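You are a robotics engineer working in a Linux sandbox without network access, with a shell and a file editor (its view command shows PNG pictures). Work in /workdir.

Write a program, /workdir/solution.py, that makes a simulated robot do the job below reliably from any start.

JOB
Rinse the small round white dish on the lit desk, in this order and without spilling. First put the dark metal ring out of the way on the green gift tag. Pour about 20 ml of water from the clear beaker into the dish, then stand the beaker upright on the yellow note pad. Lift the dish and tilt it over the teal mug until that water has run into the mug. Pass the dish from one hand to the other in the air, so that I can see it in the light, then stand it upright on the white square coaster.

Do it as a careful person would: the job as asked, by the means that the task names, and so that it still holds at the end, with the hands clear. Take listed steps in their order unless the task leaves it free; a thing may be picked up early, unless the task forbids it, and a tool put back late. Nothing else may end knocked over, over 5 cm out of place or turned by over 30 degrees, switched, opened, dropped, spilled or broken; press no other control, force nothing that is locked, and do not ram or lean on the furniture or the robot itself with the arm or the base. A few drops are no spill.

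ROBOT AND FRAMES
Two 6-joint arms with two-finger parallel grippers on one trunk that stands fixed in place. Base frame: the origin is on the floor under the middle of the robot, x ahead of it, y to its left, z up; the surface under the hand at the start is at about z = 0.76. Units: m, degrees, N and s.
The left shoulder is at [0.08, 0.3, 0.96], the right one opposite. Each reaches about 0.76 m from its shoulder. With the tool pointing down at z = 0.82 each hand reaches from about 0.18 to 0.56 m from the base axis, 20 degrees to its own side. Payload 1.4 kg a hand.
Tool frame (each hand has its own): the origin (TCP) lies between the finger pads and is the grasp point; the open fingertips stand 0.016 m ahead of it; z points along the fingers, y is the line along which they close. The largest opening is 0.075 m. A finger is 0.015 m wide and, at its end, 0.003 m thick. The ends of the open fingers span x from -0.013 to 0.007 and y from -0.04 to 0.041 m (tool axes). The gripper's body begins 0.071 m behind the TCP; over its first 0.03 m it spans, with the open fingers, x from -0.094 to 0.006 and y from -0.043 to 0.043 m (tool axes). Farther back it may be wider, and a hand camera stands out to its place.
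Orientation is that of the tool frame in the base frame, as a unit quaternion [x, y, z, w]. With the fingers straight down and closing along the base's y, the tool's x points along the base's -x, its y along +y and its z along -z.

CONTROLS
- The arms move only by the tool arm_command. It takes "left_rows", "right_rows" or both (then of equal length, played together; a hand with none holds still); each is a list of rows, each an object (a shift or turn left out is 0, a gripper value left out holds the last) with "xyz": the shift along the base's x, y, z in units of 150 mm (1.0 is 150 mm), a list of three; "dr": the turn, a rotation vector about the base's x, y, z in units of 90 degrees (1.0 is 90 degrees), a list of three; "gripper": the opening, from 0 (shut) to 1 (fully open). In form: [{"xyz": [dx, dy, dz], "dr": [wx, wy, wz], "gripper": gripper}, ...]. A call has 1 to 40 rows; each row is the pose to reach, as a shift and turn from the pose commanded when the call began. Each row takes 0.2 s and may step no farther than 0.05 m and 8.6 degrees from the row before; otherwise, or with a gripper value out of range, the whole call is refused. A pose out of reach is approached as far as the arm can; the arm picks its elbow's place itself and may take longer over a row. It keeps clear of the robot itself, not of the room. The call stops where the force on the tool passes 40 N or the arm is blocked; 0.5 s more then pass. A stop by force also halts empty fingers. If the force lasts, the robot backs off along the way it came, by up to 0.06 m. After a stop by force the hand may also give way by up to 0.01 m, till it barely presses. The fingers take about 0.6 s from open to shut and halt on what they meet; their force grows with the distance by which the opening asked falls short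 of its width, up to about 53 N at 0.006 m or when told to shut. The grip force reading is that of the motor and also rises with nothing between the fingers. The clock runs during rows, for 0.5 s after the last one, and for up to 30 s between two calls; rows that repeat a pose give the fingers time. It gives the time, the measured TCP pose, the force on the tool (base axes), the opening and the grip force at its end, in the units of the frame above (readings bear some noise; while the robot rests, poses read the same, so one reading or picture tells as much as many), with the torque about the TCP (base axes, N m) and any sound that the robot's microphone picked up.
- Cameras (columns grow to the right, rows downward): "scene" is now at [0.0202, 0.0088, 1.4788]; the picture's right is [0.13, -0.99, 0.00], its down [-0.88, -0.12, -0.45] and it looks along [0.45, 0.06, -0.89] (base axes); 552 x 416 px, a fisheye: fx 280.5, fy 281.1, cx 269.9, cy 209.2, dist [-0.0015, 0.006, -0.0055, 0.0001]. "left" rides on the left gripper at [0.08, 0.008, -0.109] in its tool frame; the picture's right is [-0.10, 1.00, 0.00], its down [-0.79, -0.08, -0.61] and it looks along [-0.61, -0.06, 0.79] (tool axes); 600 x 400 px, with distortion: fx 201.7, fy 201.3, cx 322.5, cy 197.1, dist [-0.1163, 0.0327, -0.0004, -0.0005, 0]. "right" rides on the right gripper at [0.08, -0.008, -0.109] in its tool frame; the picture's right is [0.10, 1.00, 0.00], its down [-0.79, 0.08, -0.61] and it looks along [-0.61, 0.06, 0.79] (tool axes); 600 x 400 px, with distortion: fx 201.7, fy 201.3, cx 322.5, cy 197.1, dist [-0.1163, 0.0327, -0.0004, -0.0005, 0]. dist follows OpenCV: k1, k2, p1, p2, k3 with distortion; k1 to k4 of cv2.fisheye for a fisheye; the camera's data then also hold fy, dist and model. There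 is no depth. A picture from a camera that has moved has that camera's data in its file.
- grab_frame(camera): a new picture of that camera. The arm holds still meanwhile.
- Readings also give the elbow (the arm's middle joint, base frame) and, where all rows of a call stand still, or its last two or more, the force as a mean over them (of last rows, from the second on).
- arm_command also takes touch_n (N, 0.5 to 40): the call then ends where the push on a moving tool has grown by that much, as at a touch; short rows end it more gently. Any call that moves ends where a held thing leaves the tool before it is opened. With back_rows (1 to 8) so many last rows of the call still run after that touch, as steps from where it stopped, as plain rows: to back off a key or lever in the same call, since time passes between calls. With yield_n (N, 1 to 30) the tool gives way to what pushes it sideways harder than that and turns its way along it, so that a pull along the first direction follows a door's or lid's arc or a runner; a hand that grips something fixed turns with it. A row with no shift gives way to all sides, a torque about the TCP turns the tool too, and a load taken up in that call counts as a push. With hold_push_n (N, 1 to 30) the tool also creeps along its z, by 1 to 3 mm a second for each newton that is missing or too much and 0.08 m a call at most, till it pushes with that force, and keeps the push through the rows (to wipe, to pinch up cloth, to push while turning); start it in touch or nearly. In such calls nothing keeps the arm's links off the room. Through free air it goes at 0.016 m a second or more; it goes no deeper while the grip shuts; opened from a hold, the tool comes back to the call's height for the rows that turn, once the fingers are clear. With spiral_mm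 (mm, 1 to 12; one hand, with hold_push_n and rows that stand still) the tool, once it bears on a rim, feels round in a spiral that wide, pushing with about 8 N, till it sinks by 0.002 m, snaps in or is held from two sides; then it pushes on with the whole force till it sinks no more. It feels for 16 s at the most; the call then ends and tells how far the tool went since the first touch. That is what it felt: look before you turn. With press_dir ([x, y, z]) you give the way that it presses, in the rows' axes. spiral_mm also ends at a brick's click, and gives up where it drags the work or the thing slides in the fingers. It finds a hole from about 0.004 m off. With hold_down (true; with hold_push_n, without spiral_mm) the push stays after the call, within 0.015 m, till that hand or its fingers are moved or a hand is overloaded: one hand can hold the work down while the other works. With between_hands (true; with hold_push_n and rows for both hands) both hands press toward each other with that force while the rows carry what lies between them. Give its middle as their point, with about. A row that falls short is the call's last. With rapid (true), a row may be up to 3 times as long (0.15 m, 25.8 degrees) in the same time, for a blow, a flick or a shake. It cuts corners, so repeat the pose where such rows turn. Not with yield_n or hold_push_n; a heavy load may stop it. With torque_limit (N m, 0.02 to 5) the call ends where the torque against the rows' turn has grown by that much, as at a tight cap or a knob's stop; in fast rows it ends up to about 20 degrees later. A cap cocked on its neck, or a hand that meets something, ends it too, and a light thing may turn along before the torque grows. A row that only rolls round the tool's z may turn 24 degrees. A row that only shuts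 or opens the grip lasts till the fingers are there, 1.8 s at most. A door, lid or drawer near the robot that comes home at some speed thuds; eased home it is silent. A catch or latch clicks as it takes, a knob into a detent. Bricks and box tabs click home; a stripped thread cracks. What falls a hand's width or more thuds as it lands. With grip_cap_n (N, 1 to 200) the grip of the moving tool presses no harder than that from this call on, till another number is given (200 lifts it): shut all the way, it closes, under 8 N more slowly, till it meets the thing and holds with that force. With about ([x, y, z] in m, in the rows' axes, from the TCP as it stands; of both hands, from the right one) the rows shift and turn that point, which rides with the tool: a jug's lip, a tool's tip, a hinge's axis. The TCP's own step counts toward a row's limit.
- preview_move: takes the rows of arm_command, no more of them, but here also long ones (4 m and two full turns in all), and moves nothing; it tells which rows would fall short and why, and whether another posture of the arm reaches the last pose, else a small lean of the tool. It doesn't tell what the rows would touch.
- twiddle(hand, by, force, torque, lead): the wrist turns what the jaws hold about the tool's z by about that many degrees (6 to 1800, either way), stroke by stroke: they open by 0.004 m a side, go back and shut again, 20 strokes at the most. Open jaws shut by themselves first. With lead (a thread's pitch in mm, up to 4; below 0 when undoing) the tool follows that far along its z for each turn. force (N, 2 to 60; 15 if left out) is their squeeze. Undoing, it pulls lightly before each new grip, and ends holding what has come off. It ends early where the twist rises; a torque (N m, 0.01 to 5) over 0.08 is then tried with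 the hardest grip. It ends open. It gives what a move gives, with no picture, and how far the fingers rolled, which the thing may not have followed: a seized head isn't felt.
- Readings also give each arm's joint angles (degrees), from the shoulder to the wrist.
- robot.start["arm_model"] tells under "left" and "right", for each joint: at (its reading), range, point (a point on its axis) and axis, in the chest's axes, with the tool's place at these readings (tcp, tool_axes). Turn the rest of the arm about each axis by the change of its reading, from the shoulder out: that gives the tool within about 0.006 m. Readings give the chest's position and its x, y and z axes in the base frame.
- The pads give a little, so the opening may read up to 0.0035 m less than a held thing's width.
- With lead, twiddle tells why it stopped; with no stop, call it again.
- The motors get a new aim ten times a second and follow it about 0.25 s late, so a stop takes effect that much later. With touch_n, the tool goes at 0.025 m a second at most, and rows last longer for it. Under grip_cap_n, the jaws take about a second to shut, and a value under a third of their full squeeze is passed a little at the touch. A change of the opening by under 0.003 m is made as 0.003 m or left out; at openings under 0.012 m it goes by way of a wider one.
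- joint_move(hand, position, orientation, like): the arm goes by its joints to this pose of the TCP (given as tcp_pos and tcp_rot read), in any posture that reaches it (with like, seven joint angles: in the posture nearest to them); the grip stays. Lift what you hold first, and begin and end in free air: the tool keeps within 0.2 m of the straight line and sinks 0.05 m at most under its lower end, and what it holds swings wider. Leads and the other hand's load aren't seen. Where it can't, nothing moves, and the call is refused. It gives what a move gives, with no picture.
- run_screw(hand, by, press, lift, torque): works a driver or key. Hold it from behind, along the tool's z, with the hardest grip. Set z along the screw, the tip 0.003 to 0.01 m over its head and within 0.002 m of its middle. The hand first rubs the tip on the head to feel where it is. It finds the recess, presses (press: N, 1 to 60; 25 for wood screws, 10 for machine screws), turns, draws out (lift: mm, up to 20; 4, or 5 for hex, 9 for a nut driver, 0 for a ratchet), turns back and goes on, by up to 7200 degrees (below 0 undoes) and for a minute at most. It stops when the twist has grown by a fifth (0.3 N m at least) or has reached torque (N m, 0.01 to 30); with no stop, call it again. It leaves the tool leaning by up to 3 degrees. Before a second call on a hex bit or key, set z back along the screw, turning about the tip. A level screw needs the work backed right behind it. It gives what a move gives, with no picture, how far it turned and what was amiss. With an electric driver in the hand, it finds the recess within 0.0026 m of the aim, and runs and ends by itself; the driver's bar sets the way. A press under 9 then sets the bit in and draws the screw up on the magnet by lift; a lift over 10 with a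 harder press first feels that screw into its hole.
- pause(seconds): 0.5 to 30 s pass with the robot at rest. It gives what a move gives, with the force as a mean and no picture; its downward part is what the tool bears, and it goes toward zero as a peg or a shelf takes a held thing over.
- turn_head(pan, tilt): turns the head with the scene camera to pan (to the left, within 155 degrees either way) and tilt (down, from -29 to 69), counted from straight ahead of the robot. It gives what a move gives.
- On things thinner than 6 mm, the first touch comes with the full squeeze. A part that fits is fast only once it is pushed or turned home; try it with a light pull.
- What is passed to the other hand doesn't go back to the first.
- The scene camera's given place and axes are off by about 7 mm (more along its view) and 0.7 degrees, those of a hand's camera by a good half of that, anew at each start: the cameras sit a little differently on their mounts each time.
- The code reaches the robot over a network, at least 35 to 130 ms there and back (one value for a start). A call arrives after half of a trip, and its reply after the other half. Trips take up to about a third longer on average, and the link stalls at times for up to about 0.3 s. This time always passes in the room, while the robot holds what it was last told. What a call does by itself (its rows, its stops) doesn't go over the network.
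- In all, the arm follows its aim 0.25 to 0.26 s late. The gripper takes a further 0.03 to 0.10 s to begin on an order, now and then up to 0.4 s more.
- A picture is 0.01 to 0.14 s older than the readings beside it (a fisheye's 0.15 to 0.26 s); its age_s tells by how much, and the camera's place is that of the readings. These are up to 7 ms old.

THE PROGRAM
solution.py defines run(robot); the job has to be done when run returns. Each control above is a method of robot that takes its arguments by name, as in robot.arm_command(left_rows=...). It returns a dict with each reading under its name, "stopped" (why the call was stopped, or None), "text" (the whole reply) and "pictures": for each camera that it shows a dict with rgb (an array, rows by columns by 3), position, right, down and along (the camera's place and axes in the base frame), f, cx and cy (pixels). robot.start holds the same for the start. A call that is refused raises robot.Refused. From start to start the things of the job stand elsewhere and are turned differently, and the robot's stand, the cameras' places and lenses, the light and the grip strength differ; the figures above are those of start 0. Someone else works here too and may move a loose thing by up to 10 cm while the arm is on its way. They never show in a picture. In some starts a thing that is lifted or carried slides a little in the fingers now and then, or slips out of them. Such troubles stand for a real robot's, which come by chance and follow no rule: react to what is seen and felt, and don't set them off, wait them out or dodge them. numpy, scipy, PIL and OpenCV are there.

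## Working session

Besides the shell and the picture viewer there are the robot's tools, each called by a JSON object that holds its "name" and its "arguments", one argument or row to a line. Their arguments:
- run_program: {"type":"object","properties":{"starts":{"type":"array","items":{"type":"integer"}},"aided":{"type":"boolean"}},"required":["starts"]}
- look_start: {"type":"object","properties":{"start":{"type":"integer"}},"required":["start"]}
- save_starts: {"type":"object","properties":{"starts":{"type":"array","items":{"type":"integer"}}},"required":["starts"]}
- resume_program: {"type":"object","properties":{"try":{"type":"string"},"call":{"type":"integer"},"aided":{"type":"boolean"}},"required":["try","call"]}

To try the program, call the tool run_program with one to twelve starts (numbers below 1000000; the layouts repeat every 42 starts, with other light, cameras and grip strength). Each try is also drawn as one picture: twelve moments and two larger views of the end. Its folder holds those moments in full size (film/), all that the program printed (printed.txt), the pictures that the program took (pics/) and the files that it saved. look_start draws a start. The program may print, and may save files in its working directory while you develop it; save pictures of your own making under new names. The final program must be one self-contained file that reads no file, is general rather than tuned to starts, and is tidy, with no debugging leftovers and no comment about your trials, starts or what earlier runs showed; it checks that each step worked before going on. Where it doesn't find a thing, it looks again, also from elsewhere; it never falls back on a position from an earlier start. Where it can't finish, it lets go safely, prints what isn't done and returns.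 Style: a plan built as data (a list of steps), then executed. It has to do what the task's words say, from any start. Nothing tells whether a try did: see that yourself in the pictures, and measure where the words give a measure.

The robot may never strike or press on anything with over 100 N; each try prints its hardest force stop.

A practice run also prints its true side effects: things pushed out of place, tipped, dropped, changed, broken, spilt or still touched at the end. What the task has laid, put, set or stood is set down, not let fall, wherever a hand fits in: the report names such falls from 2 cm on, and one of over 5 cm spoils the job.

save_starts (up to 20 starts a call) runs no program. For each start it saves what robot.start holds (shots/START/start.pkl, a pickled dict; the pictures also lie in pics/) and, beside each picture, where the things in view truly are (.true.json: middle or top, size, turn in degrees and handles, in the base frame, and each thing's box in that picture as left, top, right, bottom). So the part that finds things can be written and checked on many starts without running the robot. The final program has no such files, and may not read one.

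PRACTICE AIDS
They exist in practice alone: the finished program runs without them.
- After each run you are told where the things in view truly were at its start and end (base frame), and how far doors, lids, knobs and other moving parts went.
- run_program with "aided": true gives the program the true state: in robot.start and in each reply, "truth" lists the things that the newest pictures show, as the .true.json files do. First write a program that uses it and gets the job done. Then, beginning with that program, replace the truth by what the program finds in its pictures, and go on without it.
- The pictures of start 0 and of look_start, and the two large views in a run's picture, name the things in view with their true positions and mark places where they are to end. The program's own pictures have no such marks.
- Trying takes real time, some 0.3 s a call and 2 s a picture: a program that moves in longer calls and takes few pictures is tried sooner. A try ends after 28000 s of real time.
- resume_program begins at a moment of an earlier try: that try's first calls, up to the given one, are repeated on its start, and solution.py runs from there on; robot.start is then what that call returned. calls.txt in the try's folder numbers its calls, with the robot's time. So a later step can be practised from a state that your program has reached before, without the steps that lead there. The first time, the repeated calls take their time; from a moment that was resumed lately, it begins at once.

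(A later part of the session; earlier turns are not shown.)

View /workdir/v/m.png

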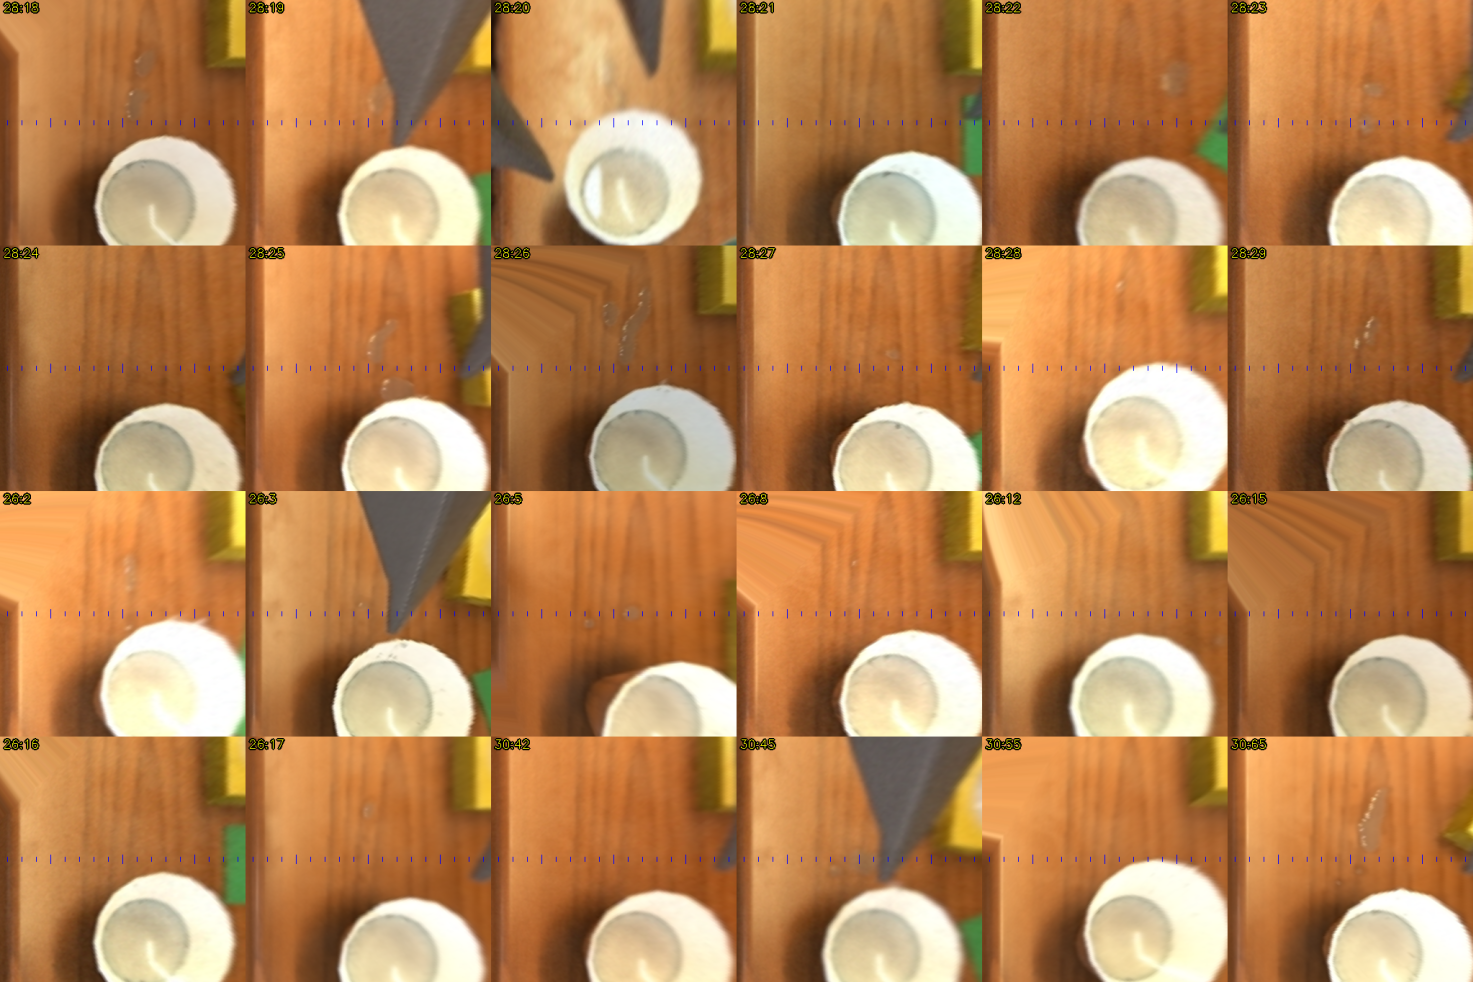

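```bash
cd /workdir && ls && wc -l src/*.py && cat stub.py && cat final.sh build.sh
```

```text
__pycache__
build.sh
cal.pkl
cam.py
core.py
dev.py
devlog.py
devrun.py
dv.py
e1.py
e2.py
e3.py
ed.py
fallback_021.py
final.py
final.sh
fingerba.py
kin.py
lay.py
manh.py
mont.py
offl.py
ov.py
pexp.py
pics
runs
shots
solution.py
src
st1_3.pkl
st1_5.pkl
st8_6.pkl
start0
stub.py
t1.py
t10.py
t11.py
t12.py
t13.py
t14.py
t15.py
t16.py
t17.py
t18.py
t19.py
t2.py
t20.py
t21.py
t22.py
t23.py
t24.py
t25.py
t26.py
t27.py
t28.py
t29.py
t3.py
t30.py
t31.py
t32.py
t33.py
t34.py
t4.py
t5.py
t6.py
t7.py
t8.py
t9.py
v
vs.pkl
   99 src/p1_geometry.py
  231 src/p2_view.py
  120 src/p3_things.py
  244 src/p4_arm.py
  231 src/p5_find.py
  355 src/p6_hand.py
  123 src/p7_job.py
  274 src/p8_plan.py
  347 src/p9_steps.py
   47 src/pa_run.py
 2071 total
import sys; sys.path.insert(0,'/workdir')
from devrun import *
def run(robot): play(robot)
#!/bin/bash
cd /workdir; ./build.sh; grep -v '# DEV$' core.py | cat -s > v/final_raw.py
python - <<'P'
import re
s=open('/workdir/core.py').read()
s=''.join(l for l in s.splitlines(True) if not l.rstrip().endswith('# DEV'))
s=re.sub(r'\n\n\n+(    def )',r'\n\n\1',s); s=re.sub(r'\n{4,}','\n\n\n',s)
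open('/workdir/final.py','w').write(s)
P
python -c "import final" && wc -l final.py
#!/bin/bash
cd /workdir; (echo "from devlog import note, keep, show_off  # DEV"; cat src/p*.py) > core.py
```

```bash
cd /workdir && cat src/p9*.py
```

```text
# ----------------------------------------------------------------------------
# The steps
# ----------------------------------------------------------------------------

PLANNERS = {"ring": plan_ring, "beaker": plan_beaker, "dish": plan_dish}
SUPPORTS = {"ring": "tag", "beaker": "pad", "dish": "coaster"}
FIRST_LOOKS = ((0, 72, 0), (20, 50, 55), (-15, 60, -55))  # swing, pitch and roll of the hand
GAUGE_LOOKS = ((0, 0.04, 0.05), (10, 0.02, 0.02), (0, 0.02, 0.075), (-8, 0.03, 0.06))  # tilt, set-back and rise of the beaker
WAITING_PLACES = {"left": vec(0.05, 0.52, 0.87), "right": vec(0.04, -0.09, 0.92)}  # for a load, from the desk's corner
HIGHEST_GRIP, MOST_DIPS = 0.082, 5


def park(hand):
    if np.linalg.norm(difference(hand.pose, parked(hand.name))[0]) > 0.03:
        hand.go(parked(hand.name))


def let_go(hand):
    """Opens the fingers and draws them back the way they came in."""
    name, hand.load, hand.near = hand.near, None, None
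    hand.grip(max(OPENING[name], hand.gap))
    if name == "dish" and not hand.job.holder(name):
        hand.settle(shifted(hand.pose, 0.005 * UP), 0.002)
    way_out = approach_of(name, hand.pose)[1::-1]
    hand.follow(way_out if hand.joints(way_out[1])[1][0] > 1 else way_out[:1], CAREFUL, gap=max(OPENING_ON_WAY, hand.gap))


def lower(hand, goal):
    """Stands the load down and lets the arm relax, so that it doesn't jump as the fingers open."""
    hand.line(shifted(goal, -0.002 * UP), SLOW, learn=0)
    hand.line(shifted(goal, -0.002 * UP), SLOW, learn=0, bearing=False)


def upright(hand, place, heading):
    """The pose of the tool, heading this way, with its load upright at a place."""
    grip = inverse(hand.load[1])
    return pose(place, about(UP, heading - heading_of(grip[:3, 2]))) @ grip


def lift_upright(hand):
    place = hand.held[:3, 3]
    rise = max(DESK_Z + 0.05 - place[2], 0.01) * UP
    tilted = angle_between(hand.held[:3, 2], UP) > 25
    hand.line(upright(hand, place + rise, heading_of(hand.pose[:3, 2])) if tilted else shifted(hand.pose, rise))


def stand_back(hand):
    """Takes a hand out of the head's view of the desk, with what it holds upright."""
    if hand.load and not hand.grips(hand.load[0]):
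        hand.load = None
    if not hand.load:
        if hand.near:
            let_go(hand)
        return park(hand)
    lift_upright(hand)
    room = hand.job.room_now()
    place = room.corner + WAITING_PLACES[hand.name]
    poses = np.array([upright(hand, place, facing(hand, place) + swing) for swing in span(45, 15)])
    costs = strain(hand, room, poses, hand.gap, hand.load) + np.abs(span(45, 15)) / 45
    if np.isfinite(costs).any():
        hand.go(poses[costs.argmin()], CAREFUL, level=True, wanted=0.045)


def put_aside(hand):
    """Stands the load on a free place of the desk, and takes the hand away."""
    lift_upright(hand)
    thing = best_free_place(hand, hand.job.room_now())
    hand.go(shifted(thing, 0.04 * UP) @ inverse(hand.load[1]), CAREFUL, level=True)
    hand.look()
    with contextlib.suppress(Setback):  # the load may meet the desk sooner than expected
        lower(hand, thing @ inverse(hand.load[1]))
    hand.job.put(hand.load[0], pose([*hand.held[:2, 3], DESK_Z]), 0.003)
    let_go(hand)
    park(hand)


def find_everything(job):
    """Looks from the head, turning it where need be, and then from the free hands."""
    def missing():
        return [name for name in THINGS if name not in job.room.things and not job.holder(name)]

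    if job.room.corner is None:
        for hand in job.hands:
            hand.follow(leg_poses(hand.name, hand.pose, parked(hand.name), False), BRISK)
    for aim in np.roll(HEAD_AIMS, -(job.attempt // 2), axis=0).tolist():
        view = job.aim_head(aim)
        if view is not None:
            job.survey(view)
            if not missing():
                return
    for hand in job.hands if job.room.corner is not None else ():
        if missing() and not hand.load:
            hand.go(viewpoint(hand, job.room_now(), job.room.corner + vec(0.12, 0.22, DESK_Z + 0.1), 0, 72, 0), gap=WIDEST)
            hand.look()
            job.survey(hand.view)
            park(hand)
    if missing():
        raise Setback("not found: " + ", ".join(missing()))


def calibrate(job, name):
    hand = job.hands[HANDS.index(name)]
    snapshots = []
    for swing, pitch, roll in FIRST_LOOKS:
        hand.go(viewpoint(hand, job.room_now(), job.place("dish"), swing * MIRROR[name], pitch, roll), gap=WIDEST)
        snapshots.append(hand.snapshot())
    park(hand)
    if "dish" in job.survey():
        raise Setback("the dish has been moved")
    if hand.calibrate([view for view, _ in snapshots]) < SEEN_WELL:
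        raise Setback(f"the {name} camera doesn't show the fingers")
    for snapshot in snapshots:
        hand.look(snapshot)
        hand.spot("dish", 0.036)


def sight(hand, name, may_hide=False):
    """Looks for a thing with a hand, twice if need be, and makes sure that it is still about where the plan has it.

    Where the load may hide it, it is enough that neither the hand nor the head sees it gone.
    """
    job = hand.job
    before = job.place(name)

    def seen(reach, may_have_moved):
        hand.look()
        if name == "ring" and job.room.ring_in_dish():
            hand.spot("dish", reach, may_have_moved)
        return hand.spot(name, reach, may_have_moved)

    there = seen(0.021, False)
    if not there:
        job.call("pause", seconds=0.8)
        there = seen(0.042, not may_hide or job.attempt < 2)
    if not there and may_hide:
        gone = job.attempt < 2 and plainly_gone(hand.view_of(name, before), name, job.room.things[name])
        note("hidden", name, "gone" * int(gone))  # DEV
        there = job.attempt > 2 or not gone and name not in job.survey()
    if not there or np.linalg.norm(job.place(name) - before) > 0.015:
        raise Setback(f"the {name} is not where it was")


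def holding(job, name):
    """The hand that holds the thing, after picking it up if need be."""
    if job.holder(name):
        return job.holder(name)
    job.survey()
    hand, grip = PLANNERS[name](job)
    park(job.other(hand))

    def way_in():
        return approach_of(name, pose(job.place(name)) @ grip)

    hand.go(way_in()[0], gap=max(OPENING[name], OPENING_ON_WAY))
    sight(hand, name)
    hand.near = name
    hand.line(way_in()[1])
    sight(hand, name)
    hand.settle(way_in()[1], 0.002, 1)
    if name == "dish":
        hand.line(astride(way_in()), SLOW, learn=0)
        sight(hand, name, may_hide=True)
        hand.settle(astride(way_in()), 0.0025, learn=0.3)
    hand.line(way_in()[2], SLOW, learn=0, gap=OPENING[name])
    hand.settle(way_in()[2], 0.0035, 1, learn=0)
    hand.close_on(name, pose(job.place(name)), grip)
    del job.room.things[name]
    job.placed.discard(name)
    hand.line(shifted(hand.pose, 0.04 * UP), SLOW)
    hand.look()
    return hand


def set_down(job, name):
    """Stands a thing on its support. One that has fallen there is set down anew if it can be reached."""
    support = SUPPORTS[name]
    if job.room_now().stands_on(name, support) and (name in job.placed or job.attempt > 3):
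        job.placed.add(name)
        return
    hand = holding(job, name)
    job.survey()

    def above(rise):
        return shifted(thing, job.place(support) + rise * UP) @ inverse(hand.load[1])

    for _ in range(2):  # a closer look may put the chosen pose at the end of the arm's reach
        thing, = best_of([best_set_down(hand, job.room_now(), name, hand.load[1], support)], f"stand the {name} on the {support}")
        note("set down", name, thing[:3, 3], angle_between(thing[:3, 2], UP), hand.joints(above(0)))  # DEV
        hand.go(above(0.04), CAREFUL, level=True)
        sight(hand, support, may_hide=job.attempt > 0)
        if hand.joints(above(0))[1][0] > 8:
            break
    hand.line(above(0.008), SLOW)
    sight(hand, support, may_hide=True)
    hand.settle(above(0.008))
    lower(hand, above(0))
    job.put(name, pose(hand.held[:3, 3] * vec(1, 1, 0) + (job.place(support)[2] + FLAT[support][2]) * UP), 0.003)
    job.placed.add(name)
    let_go(hand)
    hand.look()
    seen = hand.spot(name)
    park(hand)
    job.survey()
    if not job.room_now().stands_on(name, support) or not (seen or job.shows(name)):
        raise Setback(f"the {name} doesn't stand on the {support}")


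def check_beaker_grip(hand):
    """Stands the beaker down for a new grip if it has slid far, or doesn't show as it should."""
    if inverse(hand.load[1])[2, 3] > HIGHEST_GRIP or hand.load_fit < GLIMPSED and hand.job.attempt < 3:
        put_aside(hand)
        raise Setback("the beaker has slid in the fingers")


def pour(job, wanted):
    """Pours in short dips, and measures after each what is in the dish."""
    hand = holding(job, "beaker")
    hand.look()
    check_beaker_grip(hand)
    waterlines = [waterline(hand.view, hand.held)]
    job.survey()
    heading, side = best_of([best_pour(hand, job.room_now(), inverse(hand.load[1]))], "pour")
    note("pour plan", hand.name, heading - facing(hand, job.place("dish")), heading_of(inverse(hand.load[1])[:3, 2]) - side)  # DEV

    def tilted(tilts):
        return over_dish(job.place("dish"), heading, side, np.asarray(tilts, float)) @ inverse(hand.load[1])

    def measure():
        """The ml poured so far, by the pool in the dish and by the level in the beaker."""
        for tilt, back, rise in GAUGE_LOOKS:
            hand.go(shifted(tilted(tilt), rise * UP - back * heading_vec(heading)), CAREFUL, level=True)
            sight(hand, "dish", may_hide=True)
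            keep("gauge", hand.view, [], hand)  # DEV
            dish, score, _ = hand.find("dish", job.room.things["dish"], 0.003)
            in_dish = pool(hand.view, dish) if score >= SEEN_WELL else 0.0
            waterlines.append(waterline(hand.view, hand.held))
            level, margin = level_of(waterlines)
            note("LEVEL %.1f margin %.2f ml %.1f pool %.1f" % (level * 1000, margin, millilitres(level), in_dish))  # DEV
            if in_dish and job.beaker_fill:
                from_beaker = job.beaker_fill - millilitres(level)
                return (in_dish + from_beaker) / 2 if abs(in_dish - from_beaker) < 6 else in_dish
            if len(waterlines) > 2 and margin > 0.25 - 0.04 * job.attempt:
                job.beaker_fill = job.beaker_fill or millilitres(level)
                return job.beaker_fill - millilitres(level)
        raise Setback("the water's level doesn't show")

    poured, trim = measure(), 0.0
    while poured < 0.85 * wanted:
        if job.dips == MOST_DIPS:
            raise Setback("too little water came out")
        missing = wanted - poured
        portion = missing if missing < 0.7 * wanted else 0.55 * wanted
        brim = brim_tilt(job.beaker_fill - poured)
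        hand.follow(tilted(np.linspace(0, brim - 6, 10)), CAREFUL)
        sight(hand, "dish", may_hide=True)
        check_beaker_grip(hand)
        hand.settle(tilted(brim - 6), 0.002)
        job.dips += 1
        dip = dip_tilts(job.beaker_fill - poured, portion) + trim
        note("PULSE brim %.1f tilt now %.1f" % (brim, angle_between(hand.held[:3, 2], UP)), (dip - brim).round(1))  # DEV
        hand.drive(tilted([brim, *dip, dip[-1] - 8, brim - 9, brim - 13]), learn=0)
        hand.follow(tilted(np.linspace(brim - 13, 10, 8)), CAREFUL)
        waterlines.clear()
        before, poured = poured, measure()
        trim += np.clip(2 * (1 - (poured - before) / portion), -1.2, 1.2)
        note("POURED %.1f trim %.1f" % (poured, trim))  # DEV


def empty_dish(job):
    hand = holding(job, "dish")
    job.survey()
    heading, side = best_of([best_emptying(hand, job.room_now(), inverse(hand.load[1]), heading_of(hand.pose[:3, 2]))],
                            "tilt the dish over the mug")

    def tilted(tilts):
        return over_mug(job.place("mug"), heading, side, np.asarray(tilts, float)) @ inverse(hand.load[1])

    hand.go(shifted(tilted(0), 0.02 * UP), CAREFUL, level=True)
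    sight(hand, "mug")
    hand.line(tilted(0), SLOW)
    sight(hand, "mug", may_hide=True)
    hand.settle(tilted(0), 0.003)
    hand.follow(tilted(np.linspace(0, EMPTYING_TILT, 19)), CAREFUL)
    job.call("pause", seconds=2.5)
    hand.follow(tilted(np.linspace(EMPTYING_TILT, 0, 15)), BRISK)
    hand.look()
    if pool(hand.view, hand.held) > 5 and not job.attempt:
        raise Setback("there is still water in the dish")
    job.emptied = True


def pass_dish(job):
    if job.passed_to:
        return
    giver = holding(job, "dish")
    taker = job.other(giver)
    job.survey()
    room = job.room_now().supposing()
    held_out, grip = best_of([best_passing(giver, room, inverse(giver.load[1]), last_grips(taker, room))], "pass the dish")
    way = held_out @ giver.load[1]
    giver.go(held_out, CAREFUL, level=True)
    giver.look()
    giver.settle(way @ inverse(giver.load[1]), 0.003)
    dish, sightings = giver.held, 0

    def way_in():
        return dish @ approach_of("dish", grip)

    taker.go(way_in()[0], gap=OPENING_ON_WAY)
    taker.near = "dish"
    for stop in (0, 1):
        taker.settle(way_in()[stop], 0.004, 1)
        taker.look()
        found, score, _ = taker.find("dish", dish, 0.018, 0.012)
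        if score >= GLIMPSED:
            dish, sightings = between(dish, found, min(score / 0.6, 1) ** 2), sightings + 1
    if not giver.grips("dish"):
        raise Setback(f"the dish has left the {giver.name} hand")
    if not sightings and job.attempt < 3:
        raise Setback(f"the {taker.name} camera doesn't show the dish")
    taker.settle(way_in()[1], 0.002, 1)
    taker.line(way_in()[2], SLOW, learn=0)
    taker.settle(way_in()[2], 0.003, 1, learn=0)
    taker.close_on("dish", dish, grip)
    giver.load, job.passed_to = None, taker
    let_go(giver)
    taker.look()
    park(giver)


def check_places(job):
    """Takes a last look with the hands clear, and puts right what doesn't stand where it should."""
    for hand in job.hands:
        stand_back(hand)
    job.survey()
    for name in SUPPORTS:
        set_down(job, name)


def give_up(job):
    """Stands whatever is held on a free place of the desk, and takes the hands away."""
    for hand in sorted(job.hands, key=lambda hand: bool(hand.load)):
        stand_back(hand)
        if hand.load:
            put_aside(hand)
```

```bash
cd /workdir && cat src/p5*.py src/pa*.py
```

```text
# ----------------------------------------------------------------------------
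# Finding things in pictures
# ----------------------------------------------------------------------------

TINTS = {  # ranges of log(green / red) and log(blue / green)
    "tag": ((0.2, 1.2), (-1.2, -0.33)), "mug": ((0.15, 1.5), (-0.3, 0.3)), "pad": ((-0.24, 0.1), (-2.0, -0.36)),
    "coaster": ((-0.24, 0.1), (-0.38, 0.1)), "dish": ((-0.26, 0.1), (-0.36, 0.1)), "beaker": ((-0.3, 0.1), (-0.3, 0.15)),
}
WORK_AREA = (vec(0.0, 0.0), vec(0.45, 0.44))  # on the desk, from its front right corner
DESK_EDGES = (  # corners, a point on the brighter side and the step in shade, from the same corner
    (((-0.0075, 0.6), (-0.0075, -0.001)), (0.2, 0.3), 0.2),
    (((-0.0075, -0.001), (0.19, -0.001)), (0.2, 0.3), 0.4),
    (((0.0485, 0.67), (0.0485, 0.4465), (0.2565, 0.4465)), (0.15, 0.55), 0.45),
    (((0.2565, 0.44), (0.2565, 0.394), (0.48, 0.394)), (0.35, 0.5), 0.5),
)
GLIMPSED, SEEN_WELL, SEEN_SURELY = 0.3, 0.42, 0.7


def face_points(name, eye):
    """Points of a thing that show its colour from `eye` (in the thing's frame), however it is turned."""
    if name in FLAT:
        width, _, thickness = FLAT[name]
        return np.vstack([circle(r * width, thickness, FULL_TURN[::4]) for r in (0.25, 0.42)])
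    if name == "dish":
        return circle(0.033, 0.021, FULL_TURN[::2])
    foot, _, height = ROUND[name]
    facing = np.arctan2(eye[1], eye[0]) + np.linspace(-0.9, 0.9, 6)
    return np.vstack([circle(foot, s * height, facing) for s in (0.15, 0.35, 0.55, 0.75)])


def tint_share(view, name, points):
    """For rows of points, the share of the visible ones that has the thing's colour."""
    uv = view.pixels(points)
    seen = view.visible(uv)
    ratios = np.diff(view.sample(view.log, uv), axis=-1)
    low, high = np.array(TINTS[name]).T
    fits = ((ratios > low) & (ratios < high)).all(-1)
    return (fits * seen).sum(-1) / np.maximum(seen.sum(-1), 0.12 * seen.shape[-1])


def find_thing(view, name, T, shifts, turns=(0,), doubt=(0.01, 0.01, 0, 0, 0, 0)):
    """Looks for a thing at these shifts and turns from pose T. Gives its pose, a score and the covariance."""
    tint = np.ones(len(shifts))
    if name in TINTS:
        faces = carry(T, face_points(name, carry(inverse(T), view.eye)))
        tint = np.minimum(tint_share(view, name, faces + shifts[:, None]) / 0.8, 1)
    likely = np.argsort(0.01 * np.linalg.norm(shifts, axis=1) - tint)[:3000] if name in TINTS else np.arange(len(shifts))
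    likely = likely[tint[likely] > 0.3]
    if not len(likely):
        return T, 0.0, None
    tries = []
    for angle in turns:
        turned = turned_about(T, T[:3, 3], angle * UP)
        scores = search_outline(view, outlines_of(name, carry(inverse(turned), view.eye)), turned, shifts[likely]) * tint[likely]
        tries.append((scores.max(), shifted(turned, shifts[likely[scores.argmax()]]), tint[likely[scores.argmax()]]))
    _, best, best_tint = max(tries, key=lambda t: t[0])
    found, fit, covariance = fit_outline([view], lambda eye: outlines_of(name, eye), best, doubt, (3, 2, 1.5, 1.5))
    return found, fit * best_tint, covariance


def find_on_desk(view, name, corner, z=DESK_Z):
    """Searches the whole work area."""
    near, far = WORK_AREA
    shifts = grid(*[span(half, 0.004) for half in (far - near) / 2], [0])
    T = pose([*(corner[:2] + (near + far) / 2), z])
    if name not in FLAT:
        return find_thing(view, name, T, shifts)
    turns = np.arange(0, 180 if name == "tag" else 90, 7.5)
    return find_thing(view, name, T, shifts, turns, (0.01, 0.01, 0, 0, 0, 8))


def find_handle(view, mug):
    """The heading of the mug's handle; where none shows, it is behind the mug."""
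    view = view.copy()
    view.hide(carry(mug, solid_points("mug")), 1)
    bow = np.array([(0.056, 0, 0.082), (0.066, 0, 0.076), (0.071, 0, 0.066), (0.072, 0, 0.055), (0.069, 0, 0.044), (0.06, 0, 0.033)])
    headings = np.arange(0, 360, 4)
    uv = view.pixels(mug[:3, 3] + np.einsum("kij,nj->kni", about(UP, headings), bow))
    teal, seen = view.sample(view.shade("green"), uv), view.visible(uv)
    scores = (np.clip((teal + 0.05) / 0.2, -1, 1) * seen).sum(1)
    scores = sum(np.roll(scores, k) for k in (-1, 0, 1)) / 3
    return float(headings[scores.argmax()]) if scores.max() > 0.5 else heading_of(mug[:3, 3] - view.eye)


def find_desk(view):
    """The shift of the furniture (to the desk's front right corner, on the floor), and a score."""
    outlines = [Outline.polyline(np.c_[corners, np.full(len(corners), DESK_Z)], vec(*inner, DESK_Z), "white", contrast, 0.01)
                for corners, inner, contrast in DESK_EDGES]
    guess = pose(vec(0.4, -0.25, 0))
    shifts = grid(span(0.2, 0.006), span(0.25, 0.006), [0])
    guess = shifted(guess, shifts[search_outline(view, outlines, guess, shifts, 2.5).argmax()])
    shifts = grid(span(0.024, 0.003), span(0.018, 0.003), span(0.03, 0.006))
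    guess = shifted(guess, shifts[search_outline(view, outlines, guess, shifts, 1.5).argmax()])
    found, fit, _ = fit_outline([view], lambda eye: outlines, guess, (0.01, 0.01, 0.01, 0, 0, 0), (3, 2, 1.5))
    return found[:3, 3], fit


def unhidden(view, room, name, place=None):
    """The view with all that is covered which may stand between the camera and this thing."""
    view = view.copy()
    for other, T in room.things.items():
        away = T[:3, 3] - view.eye
        if other == name or other not in ROUND or away @ view.pose[:3, 2] < 0.03 or (name, other) == ("dish", "ring"):
            continue
        if (name, other) == ("ring", "dish"):
            foot, top, height = ROUND["dish"]
            near = np.arctan2(-away[1], -away[0]) + np.linspace(-0.55, 0.55, 5)
            if -away[2] < 1.2 * np.hypot(*away[:2]):
                view.hide(carry(pose(T[:3, 3]), np.vstack([circle(top, height, near), circle(top, 0, near)])), 1)
        elif place is None or name in FLAT or np.hypot(*away[:2]) < np.hypot(*(place - view.eye)[:2]):
            view.hide(carry(T, solid_points(other)), 1)
            if other == "mug" and room.handle is not None:
                view.hide(T[:3, 3] + grid((0.04, 0.077), (-0.007, 0.007), (0.022, 0.088)) @ about(UP, room.handle).T, 1)
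    return view


def share_in_sight(view, name, T):
    return view.visible(view.pixels(carry(T, solid_points(name)))).mean()


def plainly_gone(view, name, T):
    """Whether a good part of the thing's place is in sight, and not in the thing's colour."""
    faces = carry(T, face_points(name, carry(inverse(T), view.eye)))
    return view.visible(view.pixels(faces)).mean() > 0.3 and tint_share(view, name, faces) < 0.5


def find_in_hand(view, name, in_tool):
    """Finds a held thing, which may have slid or swung between the pads. The view is posed in tool axes.

    Gives its pose in the tool and a score. The known pose stays unless another fits clearly better.
    """
    def outlines(eye):
        return [o.carried(guess) for o in outlines_of(name, carry(inverse(guess), eye))]

    shifts, swings = grid(span(0.014, 0.002), [0], span(0.014, 0.002)), span(24, 3)
    guess, enough = in_tool, {"ring": SEEN_SURELY, "dish": 0.6, "beaker": SEEN_WELL}[name]
    best = in_tool, fit_outline([view], outlines, pose(), np.zeros(6), (2,))[1]
    for drop in np.arange(0, 0.5 * ROUND[name][2], 0.016):
        guess = in_tool @ pose(-drop * UP)
        scores = np.array([search_outline(view, outlines(view.eye), pose(R=about(EY, s)), shifts, 1.5) for s in swings])
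        scores -= 0.004 * np.abs(swings)[:, None] + 6 * np.linalg.norm(shifts, axis=1)
        i, k = np.unravel_index(scores.argmax(), scores.shape)
        for start in (pose(), pose(shifts[k], about(EY, swings[i]))):
            moved, score, _ = fit_outline([view], outlines, start, (0.003, 0.001, 0.003, 1, 3, 1), (4, 3, 2, 1.5, 1.5))
            if score - 20 * max(np.linalg.norm(moved[:3, 3]) - 0.009, 0) > max(best[1] + 0.08 + 0.15 * (drop > 0), enough):
                best = moved @ guess, score
        if best[1] >= SEEN_SURELY:
            break
    return best


# ----------------------------------------------------------------------------
# Water
# ----------------------------------------------------------------------------

LEVELS = np.arange(0.02, 0.08, 0.00025)
POOL_LEVELS = np.arange(0.009, 0.0245, 0.0002)
DISH_FLOOR = 0.006
ROW_TIME = 0.2
STEADY_FLOW = 18.0  # ml a second: a weaker stream clings to the beaker's wall, a stronger one splashes
LIP_FLOW = 0.75  # ml a second for each squared degree of tilt past the brim


def bore(z):
    """The beaker's inner radius at height z."""
    foot, top, height = ROUND["beaker"]
    return foot - GLASS + (top - foot) * z / height


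def waterline(view, beaker):
    """For each of LEVELS: how clearly a level line shows there on the near wall of the beaker."""
    eye, up = carry(inverse(beaker), view.eye), beaker[2, :3]
    line = circle(1, 0, np.arctan2(eye[1], eye[0]) + np.linspace(-0.9, 0.9, 48))
    line[:, 2] = -(line @ up) / up[2]
    levels = LEVELS[:, None, None]
    wall = view.sample(view.log, view.pixels(carry(beaker, bore(levels) * line + levels * UP)))
    steps = np.gradient(wall.reshape(len(LEVELS), 8, 6, 3).mean(2), axis=0)
    strength = gaussian_filter1d(np.linalg.norm(steps, axis=-1), 2.5, axis=0)
    return np.log(1 + strength / 0.008).mean(1)


def level_of(waterlines):
    """The level that the pictures agree on, and how far it stands out from any other."""
    score = np.mean(waterlines, 0)
    away = np.abs(LEVELS - LEVELS[score.argmax()])
    weights = np.maximum(score - 0.5 * (score.max() + np.median(score)), 0) * (away < 0.002)
    return float(weights @ LEVELS / weights.sum()), float(score.max() - score[away > 0.003].max())


def millilitres(level):
    return 1e6 * np.pi * bore((level + GLASS_FLOOR) / 2) ** 2 * (level - GLASS_FLOOR)


def pool_radius(z):
    return 0.029 + (z - 0.017) / 1.08


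def pool(view, dish):
    """The ml in the level dish, from the line where the darker water meets its wall; 0 where none shows."""
    height = ROUND["dish"][2]
    eye = carry(inverse(dish), view.eye)
    shores, rises = circle(1, 0, FULL_TURN) * pool_radius(POOL_LEVELS)[:, None, None], POOL_LEVELS[:, None, None]
    shores += rises * UP
    sights = shores + (eye - shores) * (height - rises) / (eye[2] - rises)
    uv = view.pixels(carry(dish, shores))
    seen = (np.linalg.norm(sights[..., :2], axis=-1) < pool_radius(height) - 0.002) & view.visible(uv)
    bright = view.sample(view.log, uv).mean(-1)
    steps, seen = np.clip(bright[6:] - bright[:-6], -0.12, 0.12), seen[6:] & seen[:-6]
    clarity = gaussian_filter1d((steps * seen).sum(1) / np.maximum(seen.sum(1), 14), 1)
    z = np.linspace(DISH_FLOOR, POOL_LEVELS[3 + clarity.argmax()], 50)
    note("pool z %.1f clarity %.3f" % (z[-1] * 1000, clarity.max()))  # DEV
    return float(1e6 * np.pi * np.mean(pool_radius(z) ** 2) * (z[-1] - z[0])) if clarity.max() > 0.07 else 0.0


def dip_tilts(water, portion):
    """Tilts, one a row, that pour a portion from the beaker at an even flow."""
    rows = max(round(portion / (ROW_TIME * STEADY_FLOW)), 2)
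    head = np.sqrt(portion / (rows * ROW_TIME * LIP_FLOW))
    return vec(*[brim_tilt(water - portion * (row + 0.5) / rows) + head for row in range(rows)])


def brim_tilt(water):
    """The tilt at which so many ml reach the beaker's lip."""
    height = ROUND["beaker"][2]
    z, dz = np.linspace(GLASS_FLOOR, height, 400, retstep=True)
    tilts = np.arange(85, 10, -0.5)
    shore = np.clip((bore(height) - np.outer(1 / np.tan(np.radians(tilts)), height - z)) / bore(z), -1, 1)
    wet = bore(z) ** 2 * (np.arccos(shore) - shore * np.sqrt(1 - shore ** 2))
    return float(np.interp(water, 1e6 * dz * wet.sum(1), tilts))


# ----------------------------------------------------------------------------
# The plan
# ----------------------------------------------------------------------------

PLAN = [
    ("find the things on the desk", find_everything, ()),
    ("set the left hand right by its camera", calibrate, ("left",)),
    ("set the right hand right by its camera", calibrate, ("right",)),
    ("put the ring on the gift tag", set_down, ("ring",)),
    ("pour 20 ml into the dish", pour, (20,)),
    ("stand the beaker on the note pad", set_down, ("beaker",)),
    ("empty the dish into the mug", empty_dish, ()),
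    ("pass the dish to the other hand", pass_dish, ()),
    ("stand the dish on the coaster", set_down, ("dish",)),
    ("check that everything stands in its place", check_places, ()),
]
ATTEMPTS = 6


def carry_out(job, what, action, arguments):
    """Does a step. After a setback it draws the hands back, looks afresh and tries again."""
    for job.attempt in range(ATTEMPTS):
        job.room.whim = (job.attempt > 1) * np.random.default_rng(job.attempt).normal(0, np.tile((1.5, 1.5, 1.5, 15), 3))
        try:
            if job.attempt and action is not give_up:
                for hand in sorted(job.hands, key=lambda hand: bool(hand.load)):
                    stand_back(hand)
                find_everything(job)
            action(job, *arguments)
            return True
        except (Setback, job.robot.Refused) as setback:
            print(f"Setback in '{what}': {setback}.")
            note("SETBACK", what, setback)  # DEV
    return False


def run(robot):
    job = Job(robot)
    for index, step in enumerate(PLAN):
        if not carry_out(job, *step):
            if job.room.corner is not None:
                carry_out(job, "let go safely", give_up, ())
            print("Not done: " + "; ".join(what for what, _, _ in PLAN[index:]) + ".")
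            return
    print("The job is done.")
```

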